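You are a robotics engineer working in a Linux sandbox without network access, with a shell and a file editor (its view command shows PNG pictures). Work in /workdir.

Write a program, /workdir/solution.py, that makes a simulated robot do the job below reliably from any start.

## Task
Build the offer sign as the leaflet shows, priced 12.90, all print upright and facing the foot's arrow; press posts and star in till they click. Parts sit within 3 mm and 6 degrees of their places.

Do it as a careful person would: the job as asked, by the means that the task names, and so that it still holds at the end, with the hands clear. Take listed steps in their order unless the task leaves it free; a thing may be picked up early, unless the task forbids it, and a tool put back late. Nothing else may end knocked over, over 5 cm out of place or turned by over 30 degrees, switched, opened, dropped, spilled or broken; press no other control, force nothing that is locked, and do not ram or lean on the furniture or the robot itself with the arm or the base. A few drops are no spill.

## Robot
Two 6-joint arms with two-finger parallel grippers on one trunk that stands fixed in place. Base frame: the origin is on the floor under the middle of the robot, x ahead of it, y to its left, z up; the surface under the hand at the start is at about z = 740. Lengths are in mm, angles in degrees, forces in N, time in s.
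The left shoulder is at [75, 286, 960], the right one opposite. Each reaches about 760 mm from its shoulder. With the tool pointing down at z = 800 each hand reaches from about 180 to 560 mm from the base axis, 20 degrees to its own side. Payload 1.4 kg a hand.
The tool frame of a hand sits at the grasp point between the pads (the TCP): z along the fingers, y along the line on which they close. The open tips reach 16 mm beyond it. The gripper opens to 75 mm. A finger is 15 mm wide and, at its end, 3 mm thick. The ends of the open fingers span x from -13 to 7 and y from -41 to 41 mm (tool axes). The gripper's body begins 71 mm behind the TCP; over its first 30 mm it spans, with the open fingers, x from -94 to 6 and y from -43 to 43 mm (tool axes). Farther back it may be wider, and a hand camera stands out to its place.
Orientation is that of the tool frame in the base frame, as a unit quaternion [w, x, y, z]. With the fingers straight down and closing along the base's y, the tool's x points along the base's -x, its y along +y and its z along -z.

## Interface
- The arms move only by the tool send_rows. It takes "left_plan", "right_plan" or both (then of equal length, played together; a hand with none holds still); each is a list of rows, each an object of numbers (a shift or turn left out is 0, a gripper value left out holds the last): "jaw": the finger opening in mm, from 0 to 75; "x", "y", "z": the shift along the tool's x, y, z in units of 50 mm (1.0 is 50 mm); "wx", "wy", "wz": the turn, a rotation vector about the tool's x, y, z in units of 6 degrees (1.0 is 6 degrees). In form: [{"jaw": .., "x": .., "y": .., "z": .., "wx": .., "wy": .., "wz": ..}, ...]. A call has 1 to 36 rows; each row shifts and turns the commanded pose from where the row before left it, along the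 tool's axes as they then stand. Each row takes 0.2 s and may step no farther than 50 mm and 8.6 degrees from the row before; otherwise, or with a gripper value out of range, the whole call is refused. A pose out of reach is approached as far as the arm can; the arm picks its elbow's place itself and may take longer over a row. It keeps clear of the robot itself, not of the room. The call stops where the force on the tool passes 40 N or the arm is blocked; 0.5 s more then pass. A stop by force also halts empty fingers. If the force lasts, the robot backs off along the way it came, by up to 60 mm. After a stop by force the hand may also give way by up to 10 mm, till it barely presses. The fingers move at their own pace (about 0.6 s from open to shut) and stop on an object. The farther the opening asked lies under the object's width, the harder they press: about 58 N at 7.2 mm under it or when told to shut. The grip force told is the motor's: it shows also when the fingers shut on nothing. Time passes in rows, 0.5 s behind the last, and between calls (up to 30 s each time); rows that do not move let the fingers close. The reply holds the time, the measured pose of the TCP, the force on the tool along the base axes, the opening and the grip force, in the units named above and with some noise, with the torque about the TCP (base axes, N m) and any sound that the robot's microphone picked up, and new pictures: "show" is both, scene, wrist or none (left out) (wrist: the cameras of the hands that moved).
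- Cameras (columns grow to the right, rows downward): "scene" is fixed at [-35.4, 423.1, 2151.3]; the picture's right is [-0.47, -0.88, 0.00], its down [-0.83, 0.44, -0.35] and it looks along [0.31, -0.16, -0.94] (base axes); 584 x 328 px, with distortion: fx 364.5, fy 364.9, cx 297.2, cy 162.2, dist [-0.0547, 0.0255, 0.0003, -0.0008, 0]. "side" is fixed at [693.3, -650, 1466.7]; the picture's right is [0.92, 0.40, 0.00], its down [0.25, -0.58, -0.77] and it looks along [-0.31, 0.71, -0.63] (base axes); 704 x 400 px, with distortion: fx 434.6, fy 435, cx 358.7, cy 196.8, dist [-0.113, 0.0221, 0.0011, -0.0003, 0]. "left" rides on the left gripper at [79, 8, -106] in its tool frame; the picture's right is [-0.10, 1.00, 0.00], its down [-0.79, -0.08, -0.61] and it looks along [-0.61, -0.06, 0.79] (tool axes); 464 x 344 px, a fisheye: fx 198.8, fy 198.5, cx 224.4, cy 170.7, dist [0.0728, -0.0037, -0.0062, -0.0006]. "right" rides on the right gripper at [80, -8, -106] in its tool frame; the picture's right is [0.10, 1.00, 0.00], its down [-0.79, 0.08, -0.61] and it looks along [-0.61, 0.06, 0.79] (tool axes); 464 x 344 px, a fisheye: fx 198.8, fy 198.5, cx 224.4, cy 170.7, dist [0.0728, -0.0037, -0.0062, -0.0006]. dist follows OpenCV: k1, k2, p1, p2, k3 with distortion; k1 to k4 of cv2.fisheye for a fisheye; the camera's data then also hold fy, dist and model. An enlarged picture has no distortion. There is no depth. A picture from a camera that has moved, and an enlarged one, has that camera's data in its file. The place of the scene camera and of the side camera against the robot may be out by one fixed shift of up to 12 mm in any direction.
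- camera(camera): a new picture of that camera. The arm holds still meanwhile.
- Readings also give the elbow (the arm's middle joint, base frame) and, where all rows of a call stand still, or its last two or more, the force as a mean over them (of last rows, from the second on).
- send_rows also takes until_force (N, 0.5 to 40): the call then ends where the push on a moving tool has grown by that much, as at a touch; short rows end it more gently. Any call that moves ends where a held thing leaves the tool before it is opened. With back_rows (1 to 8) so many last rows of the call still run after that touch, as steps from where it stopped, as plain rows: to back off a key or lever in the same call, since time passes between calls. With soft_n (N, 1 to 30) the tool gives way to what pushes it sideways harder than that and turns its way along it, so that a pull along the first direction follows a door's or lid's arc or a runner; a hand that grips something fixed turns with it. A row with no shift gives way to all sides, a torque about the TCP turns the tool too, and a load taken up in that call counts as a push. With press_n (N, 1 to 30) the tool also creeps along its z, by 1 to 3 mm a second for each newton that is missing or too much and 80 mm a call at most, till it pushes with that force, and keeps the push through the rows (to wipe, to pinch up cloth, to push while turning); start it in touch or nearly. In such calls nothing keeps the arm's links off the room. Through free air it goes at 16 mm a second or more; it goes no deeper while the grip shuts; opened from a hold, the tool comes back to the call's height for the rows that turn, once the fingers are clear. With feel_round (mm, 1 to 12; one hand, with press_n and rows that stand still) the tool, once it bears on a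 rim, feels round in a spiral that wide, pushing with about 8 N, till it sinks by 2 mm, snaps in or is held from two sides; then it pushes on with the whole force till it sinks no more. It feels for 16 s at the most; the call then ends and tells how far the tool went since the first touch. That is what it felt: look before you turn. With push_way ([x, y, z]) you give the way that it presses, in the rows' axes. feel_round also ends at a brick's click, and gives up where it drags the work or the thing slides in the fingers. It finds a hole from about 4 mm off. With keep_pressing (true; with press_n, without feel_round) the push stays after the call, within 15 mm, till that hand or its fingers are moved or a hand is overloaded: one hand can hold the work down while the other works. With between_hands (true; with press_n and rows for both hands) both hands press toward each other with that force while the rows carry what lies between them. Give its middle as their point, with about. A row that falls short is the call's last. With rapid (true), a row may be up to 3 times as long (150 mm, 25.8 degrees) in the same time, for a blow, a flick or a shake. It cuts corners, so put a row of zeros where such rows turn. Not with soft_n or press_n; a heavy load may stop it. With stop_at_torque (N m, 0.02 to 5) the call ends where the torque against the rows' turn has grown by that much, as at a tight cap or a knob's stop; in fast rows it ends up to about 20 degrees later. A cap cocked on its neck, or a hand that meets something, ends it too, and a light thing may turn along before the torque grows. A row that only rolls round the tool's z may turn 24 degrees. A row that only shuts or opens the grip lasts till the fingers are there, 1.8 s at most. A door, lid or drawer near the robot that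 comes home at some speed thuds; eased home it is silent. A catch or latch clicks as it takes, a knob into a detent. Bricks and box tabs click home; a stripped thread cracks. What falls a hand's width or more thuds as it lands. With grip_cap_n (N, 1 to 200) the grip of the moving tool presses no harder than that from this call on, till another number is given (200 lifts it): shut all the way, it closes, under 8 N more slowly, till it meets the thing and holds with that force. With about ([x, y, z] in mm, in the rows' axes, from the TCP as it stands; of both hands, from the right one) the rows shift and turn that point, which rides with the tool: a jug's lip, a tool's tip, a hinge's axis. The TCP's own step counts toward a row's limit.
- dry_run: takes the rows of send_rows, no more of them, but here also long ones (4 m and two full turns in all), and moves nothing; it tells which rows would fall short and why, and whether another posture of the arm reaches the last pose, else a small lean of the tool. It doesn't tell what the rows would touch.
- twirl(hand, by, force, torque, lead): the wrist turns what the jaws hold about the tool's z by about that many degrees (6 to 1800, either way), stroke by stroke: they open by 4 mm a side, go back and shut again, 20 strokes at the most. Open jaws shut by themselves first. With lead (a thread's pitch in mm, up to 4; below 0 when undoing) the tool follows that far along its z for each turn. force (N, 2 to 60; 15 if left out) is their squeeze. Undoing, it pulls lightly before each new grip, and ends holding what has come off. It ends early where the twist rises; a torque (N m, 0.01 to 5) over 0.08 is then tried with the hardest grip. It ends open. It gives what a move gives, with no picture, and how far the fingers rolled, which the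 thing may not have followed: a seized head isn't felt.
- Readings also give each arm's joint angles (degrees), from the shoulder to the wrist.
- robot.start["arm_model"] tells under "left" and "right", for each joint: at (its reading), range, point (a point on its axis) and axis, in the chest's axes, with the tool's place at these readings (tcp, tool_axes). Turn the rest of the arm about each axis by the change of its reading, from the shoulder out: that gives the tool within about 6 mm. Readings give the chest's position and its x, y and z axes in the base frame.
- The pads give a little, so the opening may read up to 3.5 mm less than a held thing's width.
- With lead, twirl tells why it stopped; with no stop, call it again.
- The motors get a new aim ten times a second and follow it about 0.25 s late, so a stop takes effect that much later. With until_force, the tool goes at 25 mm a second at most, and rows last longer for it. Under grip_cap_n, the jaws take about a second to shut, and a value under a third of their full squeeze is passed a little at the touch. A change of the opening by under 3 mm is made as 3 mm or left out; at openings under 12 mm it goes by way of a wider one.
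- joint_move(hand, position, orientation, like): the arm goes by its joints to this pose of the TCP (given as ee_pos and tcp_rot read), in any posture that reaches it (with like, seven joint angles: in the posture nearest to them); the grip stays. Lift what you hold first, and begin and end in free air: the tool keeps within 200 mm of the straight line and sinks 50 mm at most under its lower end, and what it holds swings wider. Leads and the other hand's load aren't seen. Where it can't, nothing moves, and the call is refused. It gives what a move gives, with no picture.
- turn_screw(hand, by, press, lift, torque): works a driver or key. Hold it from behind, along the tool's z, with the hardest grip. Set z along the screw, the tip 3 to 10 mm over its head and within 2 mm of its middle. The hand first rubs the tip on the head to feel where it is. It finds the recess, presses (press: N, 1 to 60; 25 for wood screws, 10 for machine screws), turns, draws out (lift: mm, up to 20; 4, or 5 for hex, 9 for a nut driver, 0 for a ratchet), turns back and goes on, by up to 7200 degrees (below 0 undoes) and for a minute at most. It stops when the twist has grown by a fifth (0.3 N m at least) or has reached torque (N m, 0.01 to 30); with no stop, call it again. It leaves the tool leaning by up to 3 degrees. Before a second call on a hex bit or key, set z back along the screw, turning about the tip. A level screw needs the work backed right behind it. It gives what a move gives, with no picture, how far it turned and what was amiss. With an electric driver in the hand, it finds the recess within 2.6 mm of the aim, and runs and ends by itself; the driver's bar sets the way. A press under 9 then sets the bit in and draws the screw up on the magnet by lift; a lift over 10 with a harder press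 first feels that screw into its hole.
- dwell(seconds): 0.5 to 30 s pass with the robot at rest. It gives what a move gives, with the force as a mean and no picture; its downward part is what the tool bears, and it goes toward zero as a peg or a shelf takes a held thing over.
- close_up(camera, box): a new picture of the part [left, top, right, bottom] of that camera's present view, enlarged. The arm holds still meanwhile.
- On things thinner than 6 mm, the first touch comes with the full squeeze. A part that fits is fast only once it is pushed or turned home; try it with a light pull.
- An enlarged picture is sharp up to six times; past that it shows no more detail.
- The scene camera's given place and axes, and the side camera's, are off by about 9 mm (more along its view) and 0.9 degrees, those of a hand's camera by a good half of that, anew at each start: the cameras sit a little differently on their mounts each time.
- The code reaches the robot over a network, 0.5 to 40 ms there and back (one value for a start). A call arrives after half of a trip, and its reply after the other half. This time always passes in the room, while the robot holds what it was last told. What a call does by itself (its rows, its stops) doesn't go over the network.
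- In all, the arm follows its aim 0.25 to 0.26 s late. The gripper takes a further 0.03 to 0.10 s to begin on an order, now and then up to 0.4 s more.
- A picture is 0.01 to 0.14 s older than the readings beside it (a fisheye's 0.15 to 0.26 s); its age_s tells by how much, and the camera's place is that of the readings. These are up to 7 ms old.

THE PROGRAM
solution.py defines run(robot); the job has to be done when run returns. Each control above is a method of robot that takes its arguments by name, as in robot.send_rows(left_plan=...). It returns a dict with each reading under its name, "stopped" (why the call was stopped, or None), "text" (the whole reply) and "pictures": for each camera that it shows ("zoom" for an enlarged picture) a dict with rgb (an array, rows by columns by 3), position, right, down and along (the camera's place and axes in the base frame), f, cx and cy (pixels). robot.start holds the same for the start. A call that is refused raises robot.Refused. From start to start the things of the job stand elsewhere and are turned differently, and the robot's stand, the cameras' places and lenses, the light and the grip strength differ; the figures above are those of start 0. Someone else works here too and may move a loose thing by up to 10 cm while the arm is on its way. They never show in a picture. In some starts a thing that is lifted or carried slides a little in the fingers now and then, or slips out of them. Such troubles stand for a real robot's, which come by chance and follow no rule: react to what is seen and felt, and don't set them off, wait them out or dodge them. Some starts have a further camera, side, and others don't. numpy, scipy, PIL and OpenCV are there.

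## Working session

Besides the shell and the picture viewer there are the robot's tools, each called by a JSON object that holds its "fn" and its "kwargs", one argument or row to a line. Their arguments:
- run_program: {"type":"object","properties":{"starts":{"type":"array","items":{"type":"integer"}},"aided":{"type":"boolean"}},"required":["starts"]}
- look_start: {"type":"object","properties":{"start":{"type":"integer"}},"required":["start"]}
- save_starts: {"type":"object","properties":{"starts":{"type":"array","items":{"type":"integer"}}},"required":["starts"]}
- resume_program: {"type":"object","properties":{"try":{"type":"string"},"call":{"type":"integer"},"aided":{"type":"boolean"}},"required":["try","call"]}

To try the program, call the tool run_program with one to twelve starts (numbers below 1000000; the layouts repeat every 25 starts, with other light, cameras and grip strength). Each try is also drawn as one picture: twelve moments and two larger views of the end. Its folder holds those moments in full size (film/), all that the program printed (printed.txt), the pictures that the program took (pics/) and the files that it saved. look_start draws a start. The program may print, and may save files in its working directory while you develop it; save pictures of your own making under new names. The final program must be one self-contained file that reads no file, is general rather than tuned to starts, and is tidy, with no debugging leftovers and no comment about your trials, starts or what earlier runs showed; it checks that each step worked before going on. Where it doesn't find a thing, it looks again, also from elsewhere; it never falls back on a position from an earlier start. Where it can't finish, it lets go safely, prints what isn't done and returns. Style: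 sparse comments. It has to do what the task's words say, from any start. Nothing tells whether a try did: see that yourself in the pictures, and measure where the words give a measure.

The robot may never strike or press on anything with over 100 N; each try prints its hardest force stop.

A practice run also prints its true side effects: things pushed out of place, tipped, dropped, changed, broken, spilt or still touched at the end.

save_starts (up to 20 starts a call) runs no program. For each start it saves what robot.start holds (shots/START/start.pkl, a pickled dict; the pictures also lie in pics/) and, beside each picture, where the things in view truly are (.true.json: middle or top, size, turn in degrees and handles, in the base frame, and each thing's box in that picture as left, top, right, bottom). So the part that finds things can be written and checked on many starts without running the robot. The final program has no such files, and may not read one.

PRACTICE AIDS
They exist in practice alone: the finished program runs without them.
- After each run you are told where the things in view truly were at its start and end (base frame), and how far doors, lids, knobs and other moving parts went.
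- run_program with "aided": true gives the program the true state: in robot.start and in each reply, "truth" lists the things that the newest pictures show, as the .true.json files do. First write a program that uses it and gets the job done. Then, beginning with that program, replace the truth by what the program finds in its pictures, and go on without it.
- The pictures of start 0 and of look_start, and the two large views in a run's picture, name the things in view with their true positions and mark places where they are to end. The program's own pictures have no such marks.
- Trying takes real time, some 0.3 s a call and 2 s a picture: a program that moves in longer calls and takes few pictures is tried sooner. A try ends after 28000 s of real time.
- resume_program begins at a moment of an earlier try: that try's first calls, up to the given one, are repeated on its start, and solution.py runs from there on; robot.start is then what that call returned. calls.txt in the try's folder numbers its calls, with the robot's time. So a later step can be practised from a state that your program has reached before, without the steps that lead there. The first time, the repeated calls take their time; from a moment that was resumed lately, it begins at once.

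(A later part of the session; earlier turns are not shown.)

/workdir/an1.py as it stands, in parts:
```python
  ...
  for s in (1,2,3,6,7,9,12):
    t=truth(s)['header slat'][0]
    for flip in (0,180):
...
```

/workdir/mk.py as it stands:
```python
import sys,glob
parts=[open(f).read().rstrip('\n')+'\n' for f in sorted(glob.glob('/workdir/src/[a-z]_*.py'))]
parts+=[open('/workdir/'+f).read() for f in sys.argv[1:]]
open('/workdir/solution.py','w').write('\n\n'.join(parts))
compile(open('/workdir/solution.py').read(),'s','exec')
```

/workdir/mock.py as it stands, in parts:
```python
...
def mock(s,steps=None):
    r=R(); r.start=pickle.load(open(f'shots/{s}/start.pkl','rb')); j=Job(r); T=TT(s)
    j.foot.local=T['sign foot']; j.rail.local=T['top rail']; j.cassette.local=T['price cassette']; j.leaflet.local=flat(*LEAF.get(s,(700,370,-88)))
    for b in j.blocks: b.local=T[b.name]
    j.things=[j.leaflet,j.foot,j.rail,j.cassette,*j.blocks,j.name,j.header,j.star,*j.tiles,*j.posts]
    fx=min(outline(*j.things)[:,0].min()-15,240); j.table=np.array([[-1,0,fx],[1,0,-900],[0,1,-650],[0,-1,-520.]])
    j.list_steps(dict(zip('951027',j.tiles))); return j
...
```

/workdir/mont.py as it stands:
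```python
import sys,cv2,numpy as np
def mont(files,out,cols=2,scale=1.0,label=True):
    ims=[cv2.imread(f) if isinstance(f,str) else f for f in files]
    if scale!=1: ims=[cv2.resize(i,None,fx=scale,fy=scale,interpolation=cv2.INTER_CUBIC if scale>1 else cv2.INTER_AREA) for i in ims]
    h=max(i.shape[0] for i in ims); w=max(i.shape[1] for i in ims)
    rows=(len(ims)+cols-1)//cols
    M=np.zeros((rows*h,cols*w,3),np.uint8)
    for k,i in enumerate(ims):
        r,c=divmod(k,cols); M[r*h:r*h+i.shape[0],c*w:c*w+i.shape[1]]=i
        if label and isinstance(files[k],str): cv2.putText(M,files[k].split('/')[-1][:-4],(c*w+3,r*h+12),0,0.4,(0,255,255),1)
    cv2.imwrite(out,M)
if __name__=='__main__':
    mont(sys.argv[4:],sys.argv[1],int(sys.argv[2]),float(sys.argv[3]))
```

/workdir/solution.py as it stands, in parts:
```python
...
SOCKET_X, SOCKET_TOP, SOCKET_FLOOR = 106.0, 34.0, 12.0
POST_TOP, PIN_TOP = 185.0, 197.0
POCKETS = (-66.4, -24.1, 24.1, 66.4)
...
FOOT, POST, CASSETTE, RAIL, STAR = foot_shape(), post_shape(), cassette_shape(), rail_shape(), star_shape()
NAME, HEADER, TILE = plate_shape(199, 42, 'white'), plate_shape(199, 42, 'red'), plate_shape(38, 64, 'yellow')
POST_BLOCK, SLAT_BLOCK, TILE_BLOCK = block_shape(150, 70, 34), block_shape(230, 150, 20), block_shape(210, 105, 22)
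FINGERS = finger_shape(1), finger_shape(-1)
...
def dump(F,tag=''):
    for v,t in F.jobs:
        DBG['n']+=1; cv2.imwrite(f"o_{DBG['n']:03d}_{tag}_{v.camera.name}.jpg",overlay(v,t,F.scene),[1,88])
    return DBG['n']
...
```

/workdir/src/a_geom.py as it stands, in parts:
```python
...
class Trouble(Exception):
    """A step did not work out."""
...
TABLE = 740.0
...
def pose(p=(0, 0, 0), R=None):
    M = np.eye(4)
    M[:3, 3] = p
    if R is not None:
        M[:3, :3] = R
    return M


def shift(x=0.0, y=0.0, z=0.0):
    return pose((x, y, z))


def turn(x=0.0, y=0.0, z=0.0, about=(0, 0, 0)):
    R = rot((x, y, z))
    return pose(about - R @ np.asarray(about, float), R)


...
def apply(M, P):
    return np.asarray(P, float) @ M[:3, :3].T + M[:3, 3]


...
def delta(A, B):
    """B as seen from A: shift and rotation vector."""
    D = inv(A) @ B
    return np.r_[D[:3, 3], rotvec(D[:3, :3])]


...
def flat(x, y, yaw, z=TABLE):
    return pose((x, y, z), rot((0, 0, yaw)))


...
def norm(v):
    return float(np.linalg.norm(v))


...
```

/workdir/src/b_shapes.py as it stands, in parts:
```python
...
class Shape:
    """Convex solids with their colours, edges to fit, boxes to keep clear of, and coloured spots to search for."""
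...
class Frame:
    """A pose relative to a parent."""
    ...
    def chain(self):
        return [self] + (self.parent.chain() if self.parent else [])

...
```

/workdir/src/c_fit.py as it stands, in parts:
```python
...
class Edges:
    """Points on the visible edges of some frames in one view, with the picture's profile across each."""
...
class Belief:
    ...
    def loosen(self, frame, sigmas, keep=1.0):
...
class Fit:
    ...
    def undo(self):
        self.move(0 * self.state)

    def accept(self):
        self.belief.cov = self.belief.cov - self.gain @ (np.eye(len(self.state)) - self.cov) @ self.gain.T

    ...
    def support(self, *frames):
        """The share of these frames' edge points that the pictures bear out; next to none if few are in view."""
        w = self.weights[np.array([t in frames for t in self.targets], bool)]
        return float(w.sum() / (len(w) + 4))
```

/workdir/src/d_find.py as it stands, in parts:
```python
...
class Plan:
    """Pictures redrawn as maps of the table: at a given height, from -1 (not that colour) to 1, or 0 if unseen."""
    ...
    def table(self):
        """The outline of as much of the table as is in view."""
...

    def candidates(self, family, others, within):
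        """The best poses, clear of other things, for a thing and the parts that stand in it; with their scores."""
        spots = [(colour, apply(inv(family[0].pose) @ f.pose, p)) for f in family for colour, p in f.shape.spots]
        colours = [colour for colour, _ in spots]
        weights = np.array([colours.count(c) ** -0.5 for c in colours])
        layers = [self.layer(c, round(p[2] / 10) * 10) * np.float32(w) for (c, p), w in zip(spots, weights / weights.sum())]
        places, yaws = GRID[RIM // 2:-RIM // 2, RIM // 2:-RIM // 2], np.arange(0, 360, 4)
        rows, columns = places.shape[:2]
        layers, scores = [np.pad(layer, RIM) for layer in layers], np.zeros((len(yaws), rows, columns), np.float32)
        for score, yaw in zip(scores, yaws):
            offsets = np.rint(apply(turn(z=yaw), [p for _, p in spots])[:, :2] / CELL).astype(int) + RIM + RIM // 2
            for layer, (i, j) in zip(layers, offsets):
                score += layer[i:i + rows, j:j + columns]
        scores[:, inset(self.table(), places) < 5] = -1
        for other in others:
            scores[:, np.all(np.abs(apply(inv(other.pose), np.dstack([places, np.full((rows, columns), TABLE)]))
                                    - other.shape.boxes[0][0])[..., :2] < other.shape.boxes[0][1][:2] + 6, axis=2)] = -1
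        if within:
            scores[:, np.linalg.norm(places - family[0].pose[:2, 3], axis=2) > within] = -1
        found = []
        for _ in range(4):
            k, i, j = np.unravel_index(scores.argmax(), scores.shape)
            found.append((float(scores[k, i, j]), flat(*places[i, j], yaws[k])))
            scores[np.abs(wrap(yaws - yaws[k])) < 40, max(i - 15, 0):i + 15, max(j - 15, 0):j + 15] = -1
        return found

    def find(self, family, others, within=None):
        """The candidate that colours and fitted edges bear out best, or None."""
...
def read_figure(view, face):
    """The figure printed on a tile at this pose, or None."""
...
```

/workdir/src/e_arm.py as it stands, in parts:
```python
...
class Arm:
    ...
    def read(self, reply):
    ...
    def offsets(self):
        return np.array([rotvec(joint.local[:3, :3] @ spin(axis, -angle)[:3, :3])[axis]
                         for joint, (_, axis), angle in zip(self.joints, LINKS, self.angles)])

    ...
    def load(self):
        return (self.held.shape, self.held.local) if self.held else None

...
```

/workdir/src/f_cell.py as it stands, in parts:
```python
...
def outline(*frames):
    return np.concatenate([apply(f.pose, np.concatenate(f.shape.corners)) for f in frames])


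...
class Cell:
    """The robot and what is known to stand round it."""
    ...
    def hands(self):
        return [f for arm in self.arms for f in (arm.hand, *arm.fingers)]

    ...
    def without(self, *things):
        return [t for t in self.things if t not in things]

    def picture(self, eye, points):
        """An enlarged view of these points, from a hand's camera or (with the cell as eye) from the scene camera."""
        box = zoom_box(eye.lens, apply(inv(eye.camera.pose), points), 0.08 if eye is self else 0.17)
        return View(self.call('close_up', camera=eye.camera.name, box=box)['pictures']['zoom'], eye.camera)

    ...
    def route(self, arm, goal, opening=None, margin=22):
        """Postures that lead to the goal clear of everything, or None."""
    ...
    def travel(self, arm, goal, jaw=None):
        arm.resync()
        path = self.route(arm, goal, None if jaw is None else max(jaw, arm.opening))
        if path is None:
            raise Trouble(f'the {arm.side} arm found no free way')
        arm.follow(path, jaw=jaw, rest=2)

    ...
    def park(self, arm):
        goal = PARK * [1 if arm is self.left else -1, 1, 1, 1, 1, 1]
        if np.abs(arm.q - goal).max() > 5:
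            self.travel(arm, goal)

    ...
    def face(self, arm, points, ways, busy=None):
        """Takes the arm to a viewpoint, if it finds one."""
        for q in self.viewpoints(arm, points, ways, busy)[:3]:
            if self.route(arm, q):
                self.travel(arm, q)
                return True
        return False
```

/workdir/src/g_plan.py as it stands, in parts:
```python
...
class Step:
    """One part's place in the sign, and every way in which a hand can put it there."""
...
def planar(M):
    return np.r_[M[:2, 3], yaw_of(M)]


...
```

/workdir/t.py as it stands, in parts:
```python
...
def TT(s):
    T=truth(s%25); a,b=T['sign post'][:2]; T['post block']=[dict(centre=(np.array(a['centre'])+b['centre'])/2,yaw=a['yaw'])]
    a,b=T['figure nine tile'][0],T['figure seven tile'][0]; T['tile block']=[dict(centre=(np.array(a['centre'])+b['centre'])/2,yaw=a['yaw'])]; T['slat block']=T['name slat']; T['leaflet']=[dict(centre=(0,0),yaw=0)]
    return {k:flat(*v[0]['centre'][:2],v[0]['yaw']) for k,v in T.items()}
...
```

View /workdir/start0/pics/000_side.png

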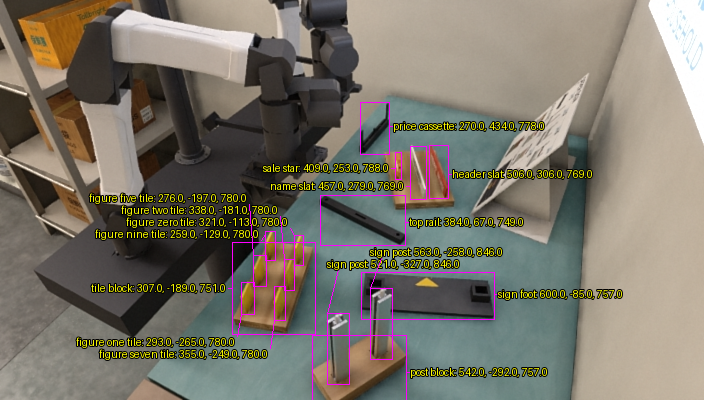

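View /workdir/start0/pics/000_scene.png

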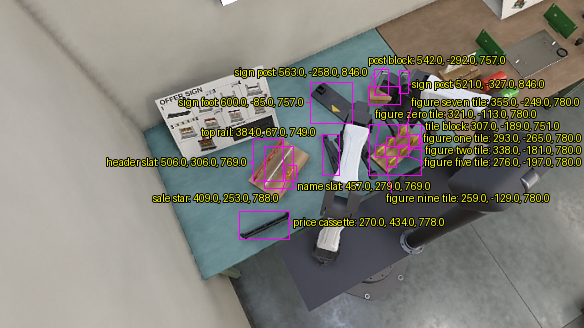

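```bash
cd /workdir
cat > src/h_job.py <<'EOF'
# ---------------------------------------------------------------- keeping track of the things

PRICE = '1290'
NAME_Z, CASSETTE_Z, HEADER_Z, RAIL_Z = 34.0, 76.0, 152.0, SOCKET_FLOOR + POST_TOP
POCKET_FLOOR, SLOT_FLOOR = CASSETTE_Z + 12, RAIL_Z + 6
SURVEY = np.array([[-4, -9, 106, 63, 0, 0], [-30, 14, 72, 74, 14, 55], [-8, 3, 89, 72, -18, -58], [-36, 14, 80, 50, 0, -3]])
BANDS = ((-520, -60), (-150, 300), (200, 660))
UNKNOWN = Frame('unknown', shift(z=TABLE), Shape().block(180, 900, -600, 700, 0, 215))
LOOSE, SEATED = np.array([1, 1, 0, 0, 0, 0.3]), np.array([0.4, 0.4, 0.3, 0.8, 0.5, 0.4])


class Stock(Cell):
    def __init__(self, robot):
        super().__init__(robot)
        self.leaflet, self.foot = Frame('leaflet', np.eye(4), LEAFLET), Frame('foot', np.eye(4), FOOT)
        self.rail, self.cassette = Frame('top rail', np.eye(4), RAIL), Frame('price cassette', np.eye(4), CASSETTE)
        slats, tiles, posts = self.blocks = [Frame(name + ' block', np.eye(4), shape) for name, shape in
                                             (('slat', SLAT_BLOCK), ('tile', TILE_BLOCK), ('post', POST_BLOCK))]
        self.name, self.header, self.star = [Frame(name, shift(0, y, 8), shape, slats) for name, y, shape in
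                                             (('name slat', 0, NAME), ('header slat', 55, HEADER), ('star', -55, STAR))]
        self.tiles = [Frame('tile', shift(x, y, 8), TILE, tiles) for y in (-32, 32) for x in (-70, 0, 70)]
        self.posts = [Frame('post', shift(x, 0, 8), POST, posts) for x in (-40, 40)]
        self.missing = [self.leaflet, self.foot, *self.blocks, self.rail, self.cassette,
                        self.name, self.header, self.star, *self.tiles, *self.posts]
        for part in self.missing[7:]:
            self.belief.loosen(part, SEATED)
        self.things, self.table = [UNKNOWN], None

    def overview(self):
        for arm in self.arms:
            self.park(arm)
        return [self.picture(self, np.array(list(itertools.product((180, 880), band, (TABLE, TABLE + 60))))) for band in BANDS]

    def panorama(self, arm):
        return self.picture(arm, apply(arm.camera.pose, [(-110, -110, 100), (110, 30, 100)]))

    def search(self, views):
        """Looks in these views for the things that are missing."""
        plan = Plan(views, self.hands())
        for thing in [t for t in self.missing if t.parent is None]:
            family = [t for t in self.missing if thing in t.chain()]
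            found = plan.find(family, [t for t in self.without(UNKNOWN) if t.parent is None])
            if found is not None:
                either_way = thing in (self.cassette, self.rail, *self.blocks[1:])
                thing.local = found @ turn(z=180) if either_way and found[0, 1] < 0 else found
                self.belief.loosen(thing, 40 * LOOSE, keep=0)
                self.things, self.missing = self.things + family, [t for t in self.missing if t not in family]
        if not self.missing:
            self.things = self.without(UNKNOWN)
        fit = self.fit([(view, self.without(UNKNOWN)) for view in views], tries=0)
        fit.accept()
        trace(fit, 'search')

    def tour(self, arm):
        """Lets a hand's camera see the table from several postures, which also shows where the hand truly is."""
        side = 1 if arm is self.left else -1
        for q in SURVEY * [side, 1, 1, 1, side, side]:
            if self.route(arm, q):
                self.travel(arm, q)
                view = self.panorama(arm)
                fit = self.fit([(view, self.without(UNKNOWN))], 1500)
                trace(fit, 'tour')
                fit.accept() if fit.support(*self.things) > 0.3 else fit.undo()
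                if self.missing:
                    self.search([view])
        self.park(arm)

    def survey(self):
        views = self.overview()
        self.search(views)
        for arm in self.arms:
            view = self.picture(arm, apply(arm.hand.pose, [(5, 62, -50), (5, -62, -50), (-30, 0, 35)]))
            fit = self.fit([(view, arm.fingers)], 1500)
            trace(fit, 'mount')
            fit.accept()
            self.tour(arm)
        if self.missing:
            raise Trouble('not found: ' + ', '.join(t.name for t in self.missing))
        self.table = Plan(views, self.hands()).table()

    def read_tiles(self):
        """Which tile shows which figure."""
        block, figures = self.blocks[1], {}
        points = outline(*self.tiles)
        for way in ((0, -1, 1), (0.5, -1, 1.5), (-0.5, -1, 0.8)):
            for arm in sorted(self.arms, key=lambda arm: norm(arm.base[:3, 3] - block.pose[:3, 3])):
                if self.face(arm, points, [block.pose[:3, :3] @ way]):
                    view = self.picture(arm, points)
                    fit = self.fit([(view, self.family(block))])
                    trace(fit, 'tiles')
                    fit.accept()
                    DBG['tiles'] = view.rgb, view.f, view.centre, view.camera.pose, [t.pose for t in self.tiles]
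                    figures.update({read_figure(view, tile.pose): tile for tile in self.tiles})
                    self.park(arm)
                    break
            if set(PRICE) <= set(figures):
                return figures
        raise Trouble('the figures of the price were not all found')

    def list_steps(self, figures):
        def both(x, z):
            return [shift(x, 0, z), shift(x, 0, z) @ turn(z=180)]

        listed = [(post, POST_KIND, both(x, SOCKET_FLOOR), SOCKET_TOP) for post, x in zip(self.posts, (-SOCKET_X, SOCKET_X))]
        listed += [(self.name, SLAT_KIND, [shift(z=NAME_Z)], RAIL_Z), (self.cassette, CASSETTE_KIND, [shift(z=CASSETTE_Z)], RAIL_Z)]
        listed += [(figures[f], TILE_KIND, [shift(x, 0, POCKET_FLOOR)], CASSETTE_Z + 24) for f, x in zip(PRICE, POCKETS)]
        listed += [(self.header, SLAT_KIND, [shift(z=HEADER_Z)], RAIL_Z), (self.rail, RAIL_KIND, both(0, RAIL_Z), RAIL_Z + 12),
                   (self.star, STAR_KIND, [shift(z=SLOT_FLOOR)], RAIL_Z + 18)]
        built, self.steps = [Frame('foot', flat(0, 0, 0), FOOT)], []
        for part, kind, seats, mouth in listed:
            self.steps.append(Step(part, kind, seats, mouth, built))
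            built = built + [Frame(part.name, flat(0, 0, 0) @ seats[0], part.shape)]
EOF
python3 - <<'EOF'
import re
p='/workdir/src/d_find.py'; s=open(p).read()
s=s.replace("def candidates(self, family, others, within):","def candidates(self, family, others, within=None):")
open(p,'w').write(s)
EOF
cat > src/dbg.py <<'EOF'
# ---- development only
import pickle, time, io, base64, zlib, traceback
np.set_printoptions(precision=1,suppress=True,linewidth=200)
def overlay(view,targets,scene,scale=1.5,gap=5):
    e=Edges(view,targets,scene,[],gap)
    im=cv2.resize(view.rgb[:,:,::-1],None,fx=scale,fy=scale,interpolation=cv2.INTER_CUBIC)
    for u in e.uv: cv2.circle(im,tuple(np.rint(((u+.5)*scale-.5)*8).astype(int).tolist()),6,(255,0,255),-1,cv2.LINE_AA,3)
    return im
DBG=dict(n=0,calls=0,t=0,reply=None,truth=None,log=open('log.txt','w'))
def log(*a):
    print(f"[{DBG['calls']} {DBG['t']:.0f}s]",*a,file=DBG['log'],flush=True)
def say(*a): log(*a); print(f"[{DBG['calls']} {DBG['t']:.0f}s]",*a)
def trace(F,tag=''):
    n=DBG['n']+1
    for v,t in F.jobs:
        DBG['n']+=1; cv2.imwrite(f"o_{DBG['n']:03d}_{tag}_{v.camera.name}.jpg",overlay(v,t,F.scene),[1,88])
    seen=[t for t in dict.fromkeys(F.targets) if F.targets.count(t)>=10]
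    log(f'  fit#{n}',tag,'d%.1f'%norm(F.state),' '.join('%s %.2f'%(t.name[:4]+t.name[4:].partition(' ')[2][:1],F.support(t)) for t in seen))
_call=Cell.call
def call(self,name,**a):
    r=_call(self,name,**a); DBG['calls']+=1; DBG['t']=r.get('time_s',DBG['t']); DBG['reply']=r
    if r.get('truth'): DBG['truth']=r['truth']
    extra=[l for l in r['text'].splitlines() if any(w in l.lower() for w in('sound','click','thud','short','left the','slid','slip'))]
    if r['stopped'] or extra: log('   !',name,r['stopped'],extra)
    return r
Cell.call=call
def truths():
    T={}
    for t in DBG['truth'] or []: T.setdefault(t['name'],[]).append(t)
    return T
def _globals():
    return {k:v for k,v in globals().items() if isinstance(v,(type,Shape,Kind,Frame)) and (not isinstance(v,type) or v.__module__==Frame.__module__)}
def checkpoint(job,tag,extra=None):
    ids={id(v):k for k,v in _globals().items()}; ids[id(job.robot)]='robot'; ids[id(FINGERS[0])]='F0'; ids[id(FINGERS[1])]='F1'
    class P(pickle.Pickler):
        def persistent_id(s,o):
            if isinstance(o,np.ndarray) and o.dtype==np.uint8 and o.ndim==3: return 'rgb %d %d'%o.shape[:2]
            return ids.get(id(o))
    b=io.BytesIO(); steps=job.__dict__.pop('steps',None)
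    P(b).dump((job,extra,DBG['calls']))
    if steps is not None: job.steps=steps
    open(f"ck_{DBG['calls']:04d}_{tag}.b64",'w').write(base64.b64encode(zlib.compress(b.getvalue())).decode())
def restore(robot,text):
    G=_globals(); G.update(robot=robot,F0=FINGERS[0],F1=FINGERS[1])
    class U(pickle.Unpickler):
        def persistent_load(s,k): return np.zeros([int(v) for v in k.split()[1:]]+[3],np.uint8) if k.startswith('rgb ') else G[k]
    job,extra,DBG['calls']=U(io.BytesIO(zlib.decompress(base64.b64decode(text)))).load()
    return job,extra
EOF
cat > ex/e4.py <<'EOF'
def run(robot):
    j=Stock(robot); t=time.process_time()
    j.survey(); say('survey cpu %.0f'%(time.process_time()-t))
    for th in j.things:
        if th.parent is None: log(th.name,planar(th.pose))
    for a in j.arms: log(a.side,a.offsets(),delta(a.base,a.root.local)[:3])
    log('table',j.table.round(2).tolist())
    try:
        f=j.read_tiles(); say({k:j.tiles.index(v) for k,v in f.items()})
    except Trouble as e: say(e)
    pickle.dump(DBG.get('tiles'),open('tiles.pkl','wb'))
    checkpoint(j,'survey')
EOF
python3 mk.py src/dbg.py ex/e4.py
```

```text
(no output)
```

{"fn": "run_program", "kwargs": {
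  "starts": [0,2,4,6,9,12],
  "aided": true
}}

```text
start 0: the program ran to its end; ended at 87 s after 42 calls; force stops 0; side effects: none; picture: runs/016_start0/film.png
truly, at the start (base frame, mm): sign foot middle [600.0, -85.0, 757.0], turned -161.0 degrees; name slat middle [457.0, 279.0, 769.0], turned -62.0 degrees; header slat middle [506.0, 306.0, 769.0], turned -62.0 degrees; price cassette middle [270.0, 434.0, 778.0], turned -92.0 degrees; figure nine tile middle [259.0, -129.0, 780.0], turned -76.0 degrees; figure one tile middle [293.0, -265.0, 780.0], turned -76.0 degrees; figure zero tile middle [321.0, -113.0, 780.0], turned -76.0 degrees; figure two tile middle [338.0, -181.0, 780.0], turned -76.0 degrees; top rail middle [384.0, 67.0, 749.0], turned -12.0 degrees; sign post middle [521.0, -327.0, 846.0], turned -121.0 degrees; sign post middle [563.0, -258.0, 846.0], turned -121.0 degrees; sale star middle [409.0, 253.0, 788.0], turned -62.0 degrees; figure five tile middle [276.0, -197.0, 780.0], turned -76.0 degrees; figure seven tile middle [355.0, -249.0, 780.0], turned -76.0 degrees; tile block middle [307.0, -189.0, 751.0], turned -76.0 degrees; post block middle [542.0, -292.0, 757.0], turned -121.0 degrees
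truly, at the end (base frame, mm): sign foot middle [600.0, -85.0, 757.0], turned -161.0 degrees; name slat middle [457.0, 279.0, 769.0], turned -62.0 degrees; header slat middle [506.0, 306.0, 769.0], turned -62.0 degrees; price cassette middle [270.0, 434.0, 778.0], turned -92.0 degrees; figure nine tile middle [259.0, -129.0, 780.0], turned -76.0 degrees; figure one tile middle [293.0, -265.0, 780.0], turned -76.0 degrees; figure zero tile middle [321.0, -113.0, 780.0], turned -76.0 degrees; figure two tile middle [338.0, -181.0, 780.0], turned -76.0 degrees; top rail middle [384.0, 67.0, 749.0], turned -12.0 degrees; sign post middle [521.0, -327.0, 846.0], turned -121.0 degrees; sign post middle [563.0, -258.0, 846.0], turned -121.0 degrees; sale star middle [409.0, 253.0, 788.0], turned -62.0 degrees; end cap middle [299.0, -632.0, 751.0], turned -178.0 degrees; figure five tile middle [276.0, -197.0, 780.0], turned -76.0 degrees; figure seven tile middle [355.0, -249.0, 780.0], turned -76.0 degrees; end cap middle [359.0, -632.0, 751.0], turned -178.0 degrees
[37 75s] survey cpu 5
[42 87s] {'9': 0, '5': 1, '1': 2, '0': 3, '2': 4, '7': 5}

start 2: the program ran to its end; ended at 87 s after 42 calls; force stops 0; side effects: none; picture: runs/016_start2/film.png
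truly, at the start (base frame, mm): sign foot middle [467.0, 113.0, 757.0], turned 90.0 degrees; name slat middle [504.0, 426.0, 769.0], turned -100.0 degrees; header slat middle [558.0, 416.0, 769.0], turned -100.0 degrees; price cassette middle [357.0, 371.0, 778.0], turned -90.0 degrees; figure nine tile middle [443.0, -175.0, 780.0], turned -77.0 degrees; figure one tile middle [475.0, -311.0, 780.0], turned -77.0 degrees; figure zero tile middle [505.0, -160.0, 780.0], turned -77.0 degrees; figure two tile middle [521.0, -228.0, 780.0], turned -77.0 degrees; top rail middle [331.0, 98.0, 749.0], turned 79.0 degrees; sign post middle [669.0, -281.0, 846.0], turned -89.0 degrees; sign post middle [668.0, -201.0, 846.0], turned -89.0 degrees; sale star middle [449.0, 435.0, 788.0], turned -100.0 degrees; end cap middle [349.0, -632.0, 751.0], turned -178.0 degrees; end cap middle [409.0, -632.0, 751.0], turned -178.0 degrees; figure five tile middle [459.0, -243.0, 780.0], turned -77.0 degrees; figure seven tile middle [537.0, -296.0, 780.0], turned -77.0 degrees
truly, at the end (base frame, mm): sign foot middle [467.0, 113.0, 757.0], turned 90.0 degrees; name slat middle [504.0, 426.0, 769.0], turned -100.0 degrees; header slat middle [558.0, 416.0, 769.0], turned -100.0 degrees; price cassette middle [357.0, 371.0, 778.0], turned -90.0 degrees; figure nine tile middle [443.0, -175.0, 780.0], turned -77.0 degrees; figure one tile middle [475.0, -311.0, 780.0], turned -77.0 degrees; figure zero tile middle [505.0, -160.0, 780.0], turned -77.0 degrees; figure two tile middle [521.0, -228.0, 780.0], turned -77.0 degrees; top rail middle [331.0, 98.0, 749.0], turned 79.0 degrees; sign post middle [669.0, -281.0, 846.0], turned -89.0 degrees; sign post middle [668.0,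 -201.0, 846.0], turned -89.0 degrees; sale star middle [449.0, 435.0, 788.0], turned -100.0 degrees; end cap middle [349.0, -632.0, 751.0], turned -178.0 degrees; end cap middle [409.0, -632.0, 751.0], turned -178.0 degrees
[37 73s] survey cpu 5
[42 87s] {'9': 0, '5': 1, '1': 2, '0': 3, '2': 4, '7': 5}

start 4: the program ran to its end; ended at 88 s after 42 calls; force stops 0; side effects: none; picture: runs/016_start4/film.png
truly, at the start (base frame, mm): sign foot middle [549.0, 43.0, 757.0], turned 147.0 degrees; name slat middle [468.0, 427.0, 769.0], turned -79.0 degrees; header slat middle [522.0, 437.0, 769.0], turned -79.0 degrees; price cassette middle [287.0, 373.0, 778.0], turned -87.0 degrees; figure nine tile middle [423.0, -150.0, 780.0], turned -88.0 degrees; figure one tile middle [428.0, -290.0, 780.0], turned -88.0 degrees; figure zero tile middle [487.0, -147.0, 780.0], turned -88.0 degrees; figure two tile middle [490.0, -217.0, 780.0], turned -88.0 degrees; top rail middle [293.0, -24.0, 749.0], turned 81.0 degrees; sign post middle [662.0, -312.0, 846.0], turned -57.0 degrees; sign post middle [618.0, -244.0, 846.0], turned -57.0 degrees; sale star middle [414.0, 416.0, 788.0], turned -79.0 degrees; end cap middle [349.0, -632.0, 751.0], turned -178.0 degrees; end cap middle [409.0, -632.0, 751.0], turned -178.0 degrees; figure seven tile middle [492.0, -287.0, 780.0], turned -88.0 degrees; figure five tile middle [426.0, -220.0, 780.0], turned -88.0 degrees
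truly, at the end (base frame, mm): sign foot middle [549.0, 43.0, 757.0], turned 147.0 degrees; name slat middle [468.0, 427.0, 769.0], turned -79.0 degrees; header slat middle [522.0, 437.0, 769.0], turned -79.0 degrees; price cassette middle [287.0, 373.0, 778.0], turned -87.0 degrees; figure nine tile middle [423.0, -150.0, 780.0], turned -88.0 degrees; figure one tile middle [428.0, -290.0, 780.0], turned -88.0 degrees; figure zero tile middle [487.0, -147.0, 780.0], turned -88.0 degrees; figure two tile middle [490.0, -217.0, 780.0], turned -88.0 degrees; top rail middle [293.0, -24.0, 749.0], turned 81.0 degrees; sign post middle [662.0, -312.0, 846.0], turned -57.0 degrees; sign post middle [618.0, -244.0, 846.0], turned -57.0 degrees; sale star middle [414.0, 416.0, 788.0], turned -79.0 degrees; end cap middle [349.0, -632.0, 751.0], turned -178.0 degrees; end cap middle [409.0, -632.0, 751.0], turned -178.0 degrees; figure five tile middle [426.0, -220.0, 780.0], turned -88.0 degrees
[37 74s] survey cpu 5
[42 88s] {'9': 0, '5': 1, '1': 2, '0': 3, '2': 4, '7': 5}

start 6: the program ran to its end; ended at 84 s after 42 calls; force stops 0; side effects: none; picture: runs/016_start6/film.png
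truly, at the start (base frame, mm): sign foot middle [546.0, -121.0, 757.0], turned 163.0 degrees; name slat middle [554.0, 270.0, 769.0], turned -94.0 degrees; header slat middle [609.0, 267.0, 769.0], turned -94.0 degrees; price cassette middle [436.0, 280.0, 778.0], turned -95.0 degrees; figure nine tile middle [425.0, -261.0, 780.0], turned -92.0 degrees; figure one tile middle [419.0, -401.0, 780.0], turned -92.0 degrees; figure zero tile middle [488.0, -264.0, 780.0], turned -92.0 degrees; figure two tile middle [485.0, -334.0, 780.0], turned -92.0 degrees; top rail middle [526.0, 63.0, 749.0], turned 8.0 degrees; sign post middle [643.0, -470.0, 846.0], turned -129.0 degrees; sign post middle [693.0, -408.0, 846.0], turned -129.0 degrees; sale star middle [499.0, 274.0, 788.0], turned -94.0 degrees; figure five tile middle [422.0, -331.0, 780.0], turned -92.0 degrees; figure seven tile middle [482.0, -404.0, 780.0], turned -92.0 degrees; slat block middle [554.0, 270.0, 750.0], turned -94.0 degrees; tile block middle [454.0, -332.0, 751.0], turned -92.0 degrees
truly, at the end (base frame, mm): sign foot middle [546.0, -121.0, 757.0], turned 163.0 degrees; name slat middle [554.0, 270.0, 769.0], turned -94.0 degrees; header slat middle [609.0, 267.0, 769.0], turned -94.0 degrees; price cassette middle [436.0, 280.0, 778.0], turned -95.0 degrees; figure nine tile middle [425.0, -261.0, 780.0], turned -92.0 degrees; figure one tile middle [419.0, -401.0, 780.0], turned -92.0 degrees; figure zero tile middle [488.0, -264.0, 780.0], turned -92.0 degrees; figure two tile middle [485.0, -334.0, 780.0], turned -92.0 degrees; top rail middle [526.0, 63.0, 749.0], turned 8.0 degrees; sign post middle [643.0, -470.0, 846.0], turned -129.0 degrees; sign post middle [693.0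, -408.0, 846.0], turned -129.0 degrees; sale star middle [499.0, 274.0, 788.0], turned -94.0 degrees; figure five tile middle [422.0, -331.0, 780.0], turned -92.0 degrees; figure seven tile middle [482.0, -404.0, 780.0], turned -92.0 degrees; tile block middle [454.0, -332.0, 751.0], turned -92.0 degrees
[37 73s] survey cpu 5
[42 84s] {'9': 0, '5': 1, '1': 2, '0': 3, '2': 4, '7': 5}

start 9: the program ran to its end; ended at 89 s after 42 calls; force stops 0; side effects: none; picture: runs/016_start9/film.png
truly, at the start (base frame, mm): sign foot middle [540.0, 65.0, 757.0], turned 58.0 degrees; name slat middle [478.0, 427.0, 769.0], turned -65.0 degrees; header slat middle [528.0, 450.0, 769.0], turned -65.0 degrees; price cassette middle [304.0, 296.0, 778.0], turned -84.0 degrees; figure nine tile middle [400.0, -184.0, 780.0], turned -62.0 degrees; figure one tile middle [465.0, -308.0, 780.0], turned -62.0 degrees; figure zero tile middle [457.0, -154.0, 780.0], turned -62.0 degrees; figure two tile middle [490.0, -216.0, 780.0], turned -62.0 degrees; top rail middle [385.0, 120.0, 749.0], turned -91.0 degrees; sign post middle [748.0, -204.0, 846.0], turned -58.0 degrees; sign post middle [705.0, -137.0, 846.0], turned -58.0 degrees; sale star middle [428.0, 404.0, 788.0], turned -65.0 degrees; figure five tile middle [433.0, -246.0, 780.0], turned -62.0 degrees; tile block middle [461.0, -231.0, 751.0], turned -62.0 degrees; figure seven tile middle [522.0, -278.0, 780.0], turned -62.0 degrees; slat block middle [478.0, 427.0, 750.0], turned -65.0 degrees
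truly, at the end (base frame, mm): sign foot middle [540.0, 65.0, 757.0], turned 58.0 degrees; name slat middle [478.0, 427.0, 769.0], turned -65.0 degrees; header slat middle [528.0, 450.0, 769.0], turned -65.0 degrees; price cassette middle [304.0, 296.0, 778.0], turned -84.0 degrees; figure nine tile middle [400.0, -184.0, 780.0], turned -62.0 degrees; figure one tile middle [465.0, -308.0, 780.0], turned -62.0 degrees; figure zero tile middle [457.0, -154.0, 780.0], turned -62.0 degrees; figure two tile middle [490.0, -216.0, 780.0], turned -62.0 degrees; top rail middle [385.0, 120.0, 749.0], turned -91.0 degrees; sign post middle [748.0, -204.0, 846.0], turned -58.0 degrees; sign post middle [705.0, -137.0, 846.0], turned -58.0 degrees; sale star middle [428.0, 404.0, 788.0], turned -65.0 degrees; end cap middle [349.0, -632.0, 751.0], turned -178.0 degrees; end cap middle [409.0, -632.0, 751.0], turned -178.0 degrees; figure five tile middle [433.0, -246.0, 780.0], turned -62.0 degrees
[37 76s] survey cpu 5
[42 89s] {'9': 0, '5': 1, '1': 2, '0': 3, '2': 4, '7': 5}

start 12: the program ran to its end; ended at 99 s after 47 calls; force stops 0; side effects: none; picture: runs/016_start12/film.png
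truly, at the start (base frame, mm): sign foot middle [723.0, -119.0, 757.0], turned 173.0 degrees; name slat middle [495.0, 272.0, 769.0], turned -85.0 degrees; header slat middle [550.0, 278.0, 769.0], turned -85.0 degrees; price cassette middle [376.0, 324.0, 778.0], turned -95.0 degrees; figure nine tile middle [385.0, -121.0, 780.0], turned -89.0 degrees; figure one tile middle [388.0, -261.0, 780.0], turned -89.0 degrees; figure zero tile middle [449.0, -120.0, 780.0], turned -89.0 degrees; figure two tile middle [450.0, -190.0, 780.0], turned -89.0 degrees; top rail middle [399.0, 44.0, 749.0], turned 173.0 degrees; sign post middle [590.0, -434.0, 846.0], turned -64.0 degrees; sign post middle [555.0, -362.0, 846.0], turned -64.0 degrees; sale star middle [441.0, 267.0, 788.0], turned -85.0 degrees; figure five tile middle [386.0, -191.0, 780.0], turned -89.0 degrees; tile block middle [418.0, -191.0, 751.0], turned -89.0 degrees; figure seven tile middle [452.0, -260.0, 780.0], turned -89.0 degrees; slat block middle [495.0, 272.0, 750.0], turned -85.0 degrees
truly, at the end (base frame, mm): sign foot middle [723.0, -119.0, 757.0], turned 173.0 degrees; name slat middle [495.0, 272.0, 769.0], turned -85.0 degrees; header slat middle [550.0, 278.0, 769.0], turned -85.0 degrees; price cassette middle [376.0, 324.0, 778.0], turned -95.0 degrees; figure nine tile middle [385.0, -121.0, 780.0], turned -89.0 degrees; figure one tile middle [388.0, -261.0, 780.0], turned -89.0 degrees; figure zero tile middle [449.0, -120.0, 780.0], turned -89.0 degrees; figure two tile middle [450.0, -190.0, 780.0], turned -89.0 degrees; top rail middle [399.0, 44.0, 749.0], turned 173.0 degrees; sign post middle [590.0, -434.0, 846.0], turned -64.0 degrees; sign post middle [555.0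, -362.0, 846.0], turned -64.0 degrees; sale star middle [441.0, 267.0, 788.0], turned -85.0 degrees; figure five tile middle [386.0, -191.0, 780.0], turned -89.0 degrees; end cap middle [349.0, -732.0, 751.0], turned -178.0 degrees; figure seven tile middle [452.0, -260.0, 780.0], turned -89.0 degrees
[37 73s] survey cpu 5
[47 99s] {None: 2, '5': 1, '1': 2, '0': 3, '2': 4, '7': 5, '9': 0}
```

```bash
cd /workdir; cat runs/016_start0/log.txt runs/016_start12/log.txt | cut -c1-260; ls runs/016_start0; tail -3 runs/016_start0/calls.txt | cut -c1-200; python3 mont.py v/m.png 3 0.75 runs/016_start*/o_*tiles*.jpg
```

```text
[7 13s]   fit#1 search d2.8 leaf 0.77 foot 0.73 slatb 0.61 names 0.72 heads 0.41 star 0.19 tileb 0.83 tile 0.63 tile 0.64 tile 0.49 tile 0.57 tile 0.57 tile 0.59 postb 0.80 post 0.70 post 0.72 top  0.82 pricc 0.60
[8 13s]   fit#4 mount d1.6 fing 0.80 fing 0.85
[11 22s]   fit#5 tour d3.4 leaf 0.74 foot 0.70 slatb 0.83 names 0.57 heads 0.39 star 0.29 postb 0.73 post 0.61 top  0.84 pricc 0.64
[14 26s]   fit#6 tour d2.7 leaf 0.60 foot 0.75 slatb 0.75 names 0.69 tileb 0.48 tile 0.48 tile 0.44 tile 0.42 tile 0.34 postb 0.70 post 0.52 post 0.56 top  0.89
[17 33s]   fit#7 tour d3.2 leaf 0.57 slatb 0.89 names 0.63 heads 0.59 star 0.36 pricc 0.66
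[20 38s]   fit#8 tour d2.1 leaf 0.59 foot 0.71 slatb 0.75 names 0.77 heads 0.78 tileb 0.62 tile 0.62 tile 0.57 tile 0.48 postb 0.77 post 0.59 post 0.58 top  0.62
[23 46s]   fit#9 mount d0.9 fing 0.68 fing 0.54
[26 51s]   fit#10 tour d2.1 leaf 0.55 foot 0.68 slatb 0.74 names 0.49 heads 0.58 tileb 0.77 tile 0.59 tile 0.53 tile 0.67 tile 0.49 tile 0.65 tile 0.65 postb 0.72 post 0.59 post 0.58 top  0.71
[29 56s]   fit#11 tour d2.4 leaf 0.43 foot 0.72 slatb 0.69 names 0.44 heads 0.58 tileb 0.85 tile 0.49 tile 0.56 tile 0.55 tile 0.61 top  0.76 pricc 0.47
[32 62s]   fit#12 tour d3.1 foot 0.76 tileb 0.85 tile 0.58 tile 0.66 tile 0.57 postb 0.83 post 0.66 post 0.58
[35 67s]   fit#13 tour d2.1 leaf 0.54 foot 0.73 slatb 0.76 names 0.44 heads 0.62 star 0.20 postb 0.78 top  0.83 pricc 0.29
[37 75s] survey cpu 5
[37 75s] leaflet [643.3 398.7 -96.4]
[37 75s] foot [ 594.2  -89.8 -160.8]
[37 75s] slat block [450.6 274.8 -61.3]
[37 75s] tile block [ 301.9 -193.7  -75.5]
[37 75s] post block [ 537.5 -297.5 -121.3]
[37 75s] top rail [378.3  62.  -11.8]
[37 75s] price cassette [262.9 428.6 -91.9]
[37 75s] left [ 0.1 -0.6  0.1  1.3 -0.5 -0.6] [-1. -5. -2.]
[37 75s] right [-0.2 -0.7  0.3  1.7 -1.2 -3.2] [ 3.2 -3.4 -2.1]
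[37 75s] table [[-1.0, 0.0, 192.0], [-0.89, 0.45, -123.85], [1.0, -0.0, -888.0], [1.0, 0.01, -887.52], [0.0, 1.0, -720.0], [-1.0, -0.03, 181.45], [0.71, 0.71, -1124.06], [0.2, 0.98, -873.19], [-0.71, -0.71, -182.19], [-0.89, -0.45, -25.47], [0.71, -0.71, -951.
[40 81s]   fit#14 tiles d2.9 tileb 0.86 tile 0.65 tile 0.71 tile 0.59 tile 0.51 tile 0.53 tile 0.59
[42 87s] {'9': 0, '5': 1, '1': 2, '0': 3, '2': 4, '7': 5}
[7 11s]   fit#1 search d2.1 foot 0.74 tileb 0.75 tile 0.46 tile 0.42 tile 0.40 tile 0.35 tile 0.41 tile 0.41 postb 0.65 post 0.44 post 0.58 top  0.74 leaf 0.91 slatb 0.80 names 0.77 heads 0.48 star 0.23 pricc 0.52
[8 11s]   fit#4 mount d2.5 fing 0.82 fing 0.84
[11 19s]   fit#5 tour d3.1 leaf 0.78 foot 0.61 slatb 0.77 names 0.44 heads 0.51 star 0.19 tileb 0.60 tile 0.29 top  0.80 pricc 0.49
[14 24s]   fit#6 tour d3.9 leaf 0.86 foot 0.70 slatb 0.40 names 0.81 heads 0.75 tileb 0.58 tile 0.28 tile 0.38 postb 0.62 post 0.55 top  0.82
[17 31s]   fit#7 tour d2.6 leaf 0.66 slatb 0.84 names 0.60 heads 0.34 star 0.47 pricc 0.29
[20 36s]   fit#8 tour d2.4 leaf 0.57 foot 0.62 slatb 0.76 names 0.79 heads 0.79 tileb 0.61 tile 0.48 tile 0.46 tile 0.45 tile 0.40 tile 0.44 tile 0.41 postb 0.66 post 0.44 top  0.87
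[23 43s]   fit#9 mount d1.7 fing 0.79 fing 0.73
[26 49s]   fit#10 tour d3.5 leaf 0.53 foot 0.66 slatb 0.77 names 0.40 heads 0.61 tileb 0.82 tile 0.58 tile 0.68 tile 0.69 tile 0.42 tile 0.51 tile 0.37 postb 0.79 post 0.36 post 0.50 top  0.81
[29 53s]   fit#11 tour d2.2 leaf 0.49 foot 0.77 slatb 0.67 names 0.44 heads 0.51 tileb 0.80 tile 0.56 tile 0.60 tile 0.46 tile 0.61 top  0.85 pricc 0.26
[32 60s]   fit#12 tour d2.9 foot 0.73 tileb 0.80 tile 0.69 tile 0.52 tile 0.67 tile 0.68 tile 0.67 postb 0.73 post 0.48 post 0.44
[35 65s]   fit#13 tour d1.8 leaf 0.55 foot 0.76 slatb 0.81 names 0.53 heads 0.55 star 0.30 tileb 0.74 tile 0.69 top  0.88 pricc 0.21
[37 73s] survey cpu 5
[37 73s] leaflet [664.3 371.9 -89.2]
[37 73s] foot [ 734.  -118.9  173.4]
[37 73s] slat block [505.1 272.3 -84.5]
[37 73s] tile block [ 429.2 -191.6  -88.5]
[37 73s] post block [ 583.1 -398.7  -64.4]
[37 73s] top rail [409.2  44.3  -6.7]
[37 73s] price cassette [389.8 323.5 -94.4]
[37 73s] left [ 0.5 -0.9  0.3  0.8  0.6 -2.8] [14.3  2.1 -2.6]
[37 73s] right [-0.7 -0.3  0.   0.7 -3.   1.9] [13.9 -5.5 -0.3]
[37 73s] table [[1.0, 0.04, -966.46], [0.0, 1.0, -624.0], [-1.0, -0.01, 260.95], [-0.71, -0.71, -199.16], [-1.0, 0.0, 264.0], [-1.0, 0.02, 253.0], [-0.02, 1.0, -615.68], [-0.71, 0.71, -244.42], [1.0, -0.0, -960.0], [1.0, 0.01, -957.51], [0.08, 1.0, -679.12], [
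[40 79s]   fit#14 tiles d2.6 tileb 0.89 tile 0.70 tile 0.58 tile 0.58 tile 0.50 tile 0.62 tile 0.69
[45 92s]   fit#15 tiles d2.8 tileb 0.88 tile 0.57 tile 0.64 tile 0.78 tile 0.46 tile 0.60 tile 0.55
[47 99s] {None: 2, '5': 1, '1': 2, '0': 3, '2': 4, '7': 5, '9': 0}
calls.txt
ck_0042_survey.b64
film
film.png
log.txt
o_001_search_scene.jpg
o_002_search_scene.jpg
o_003_search_scene.jpg
o_004_mount_left.jpg
o_005_tour_left.jpg
o_006_tour_left.jpg
o_007_tour_left.jpg
o_008_tour_left.jpg
o_009_mount_right.jpg
o_010_tour_right.jpg
o_011_tour_right.jpg
o_012_tour_right.jpg
o_013_tour_right.jpg
o_014_tiles_right.jpg
pics
printed.txt
solution.py
tiles.pkl
40 80.9 s close_up
41 81.8 s joint_move
42 87.1 s send_rows
```

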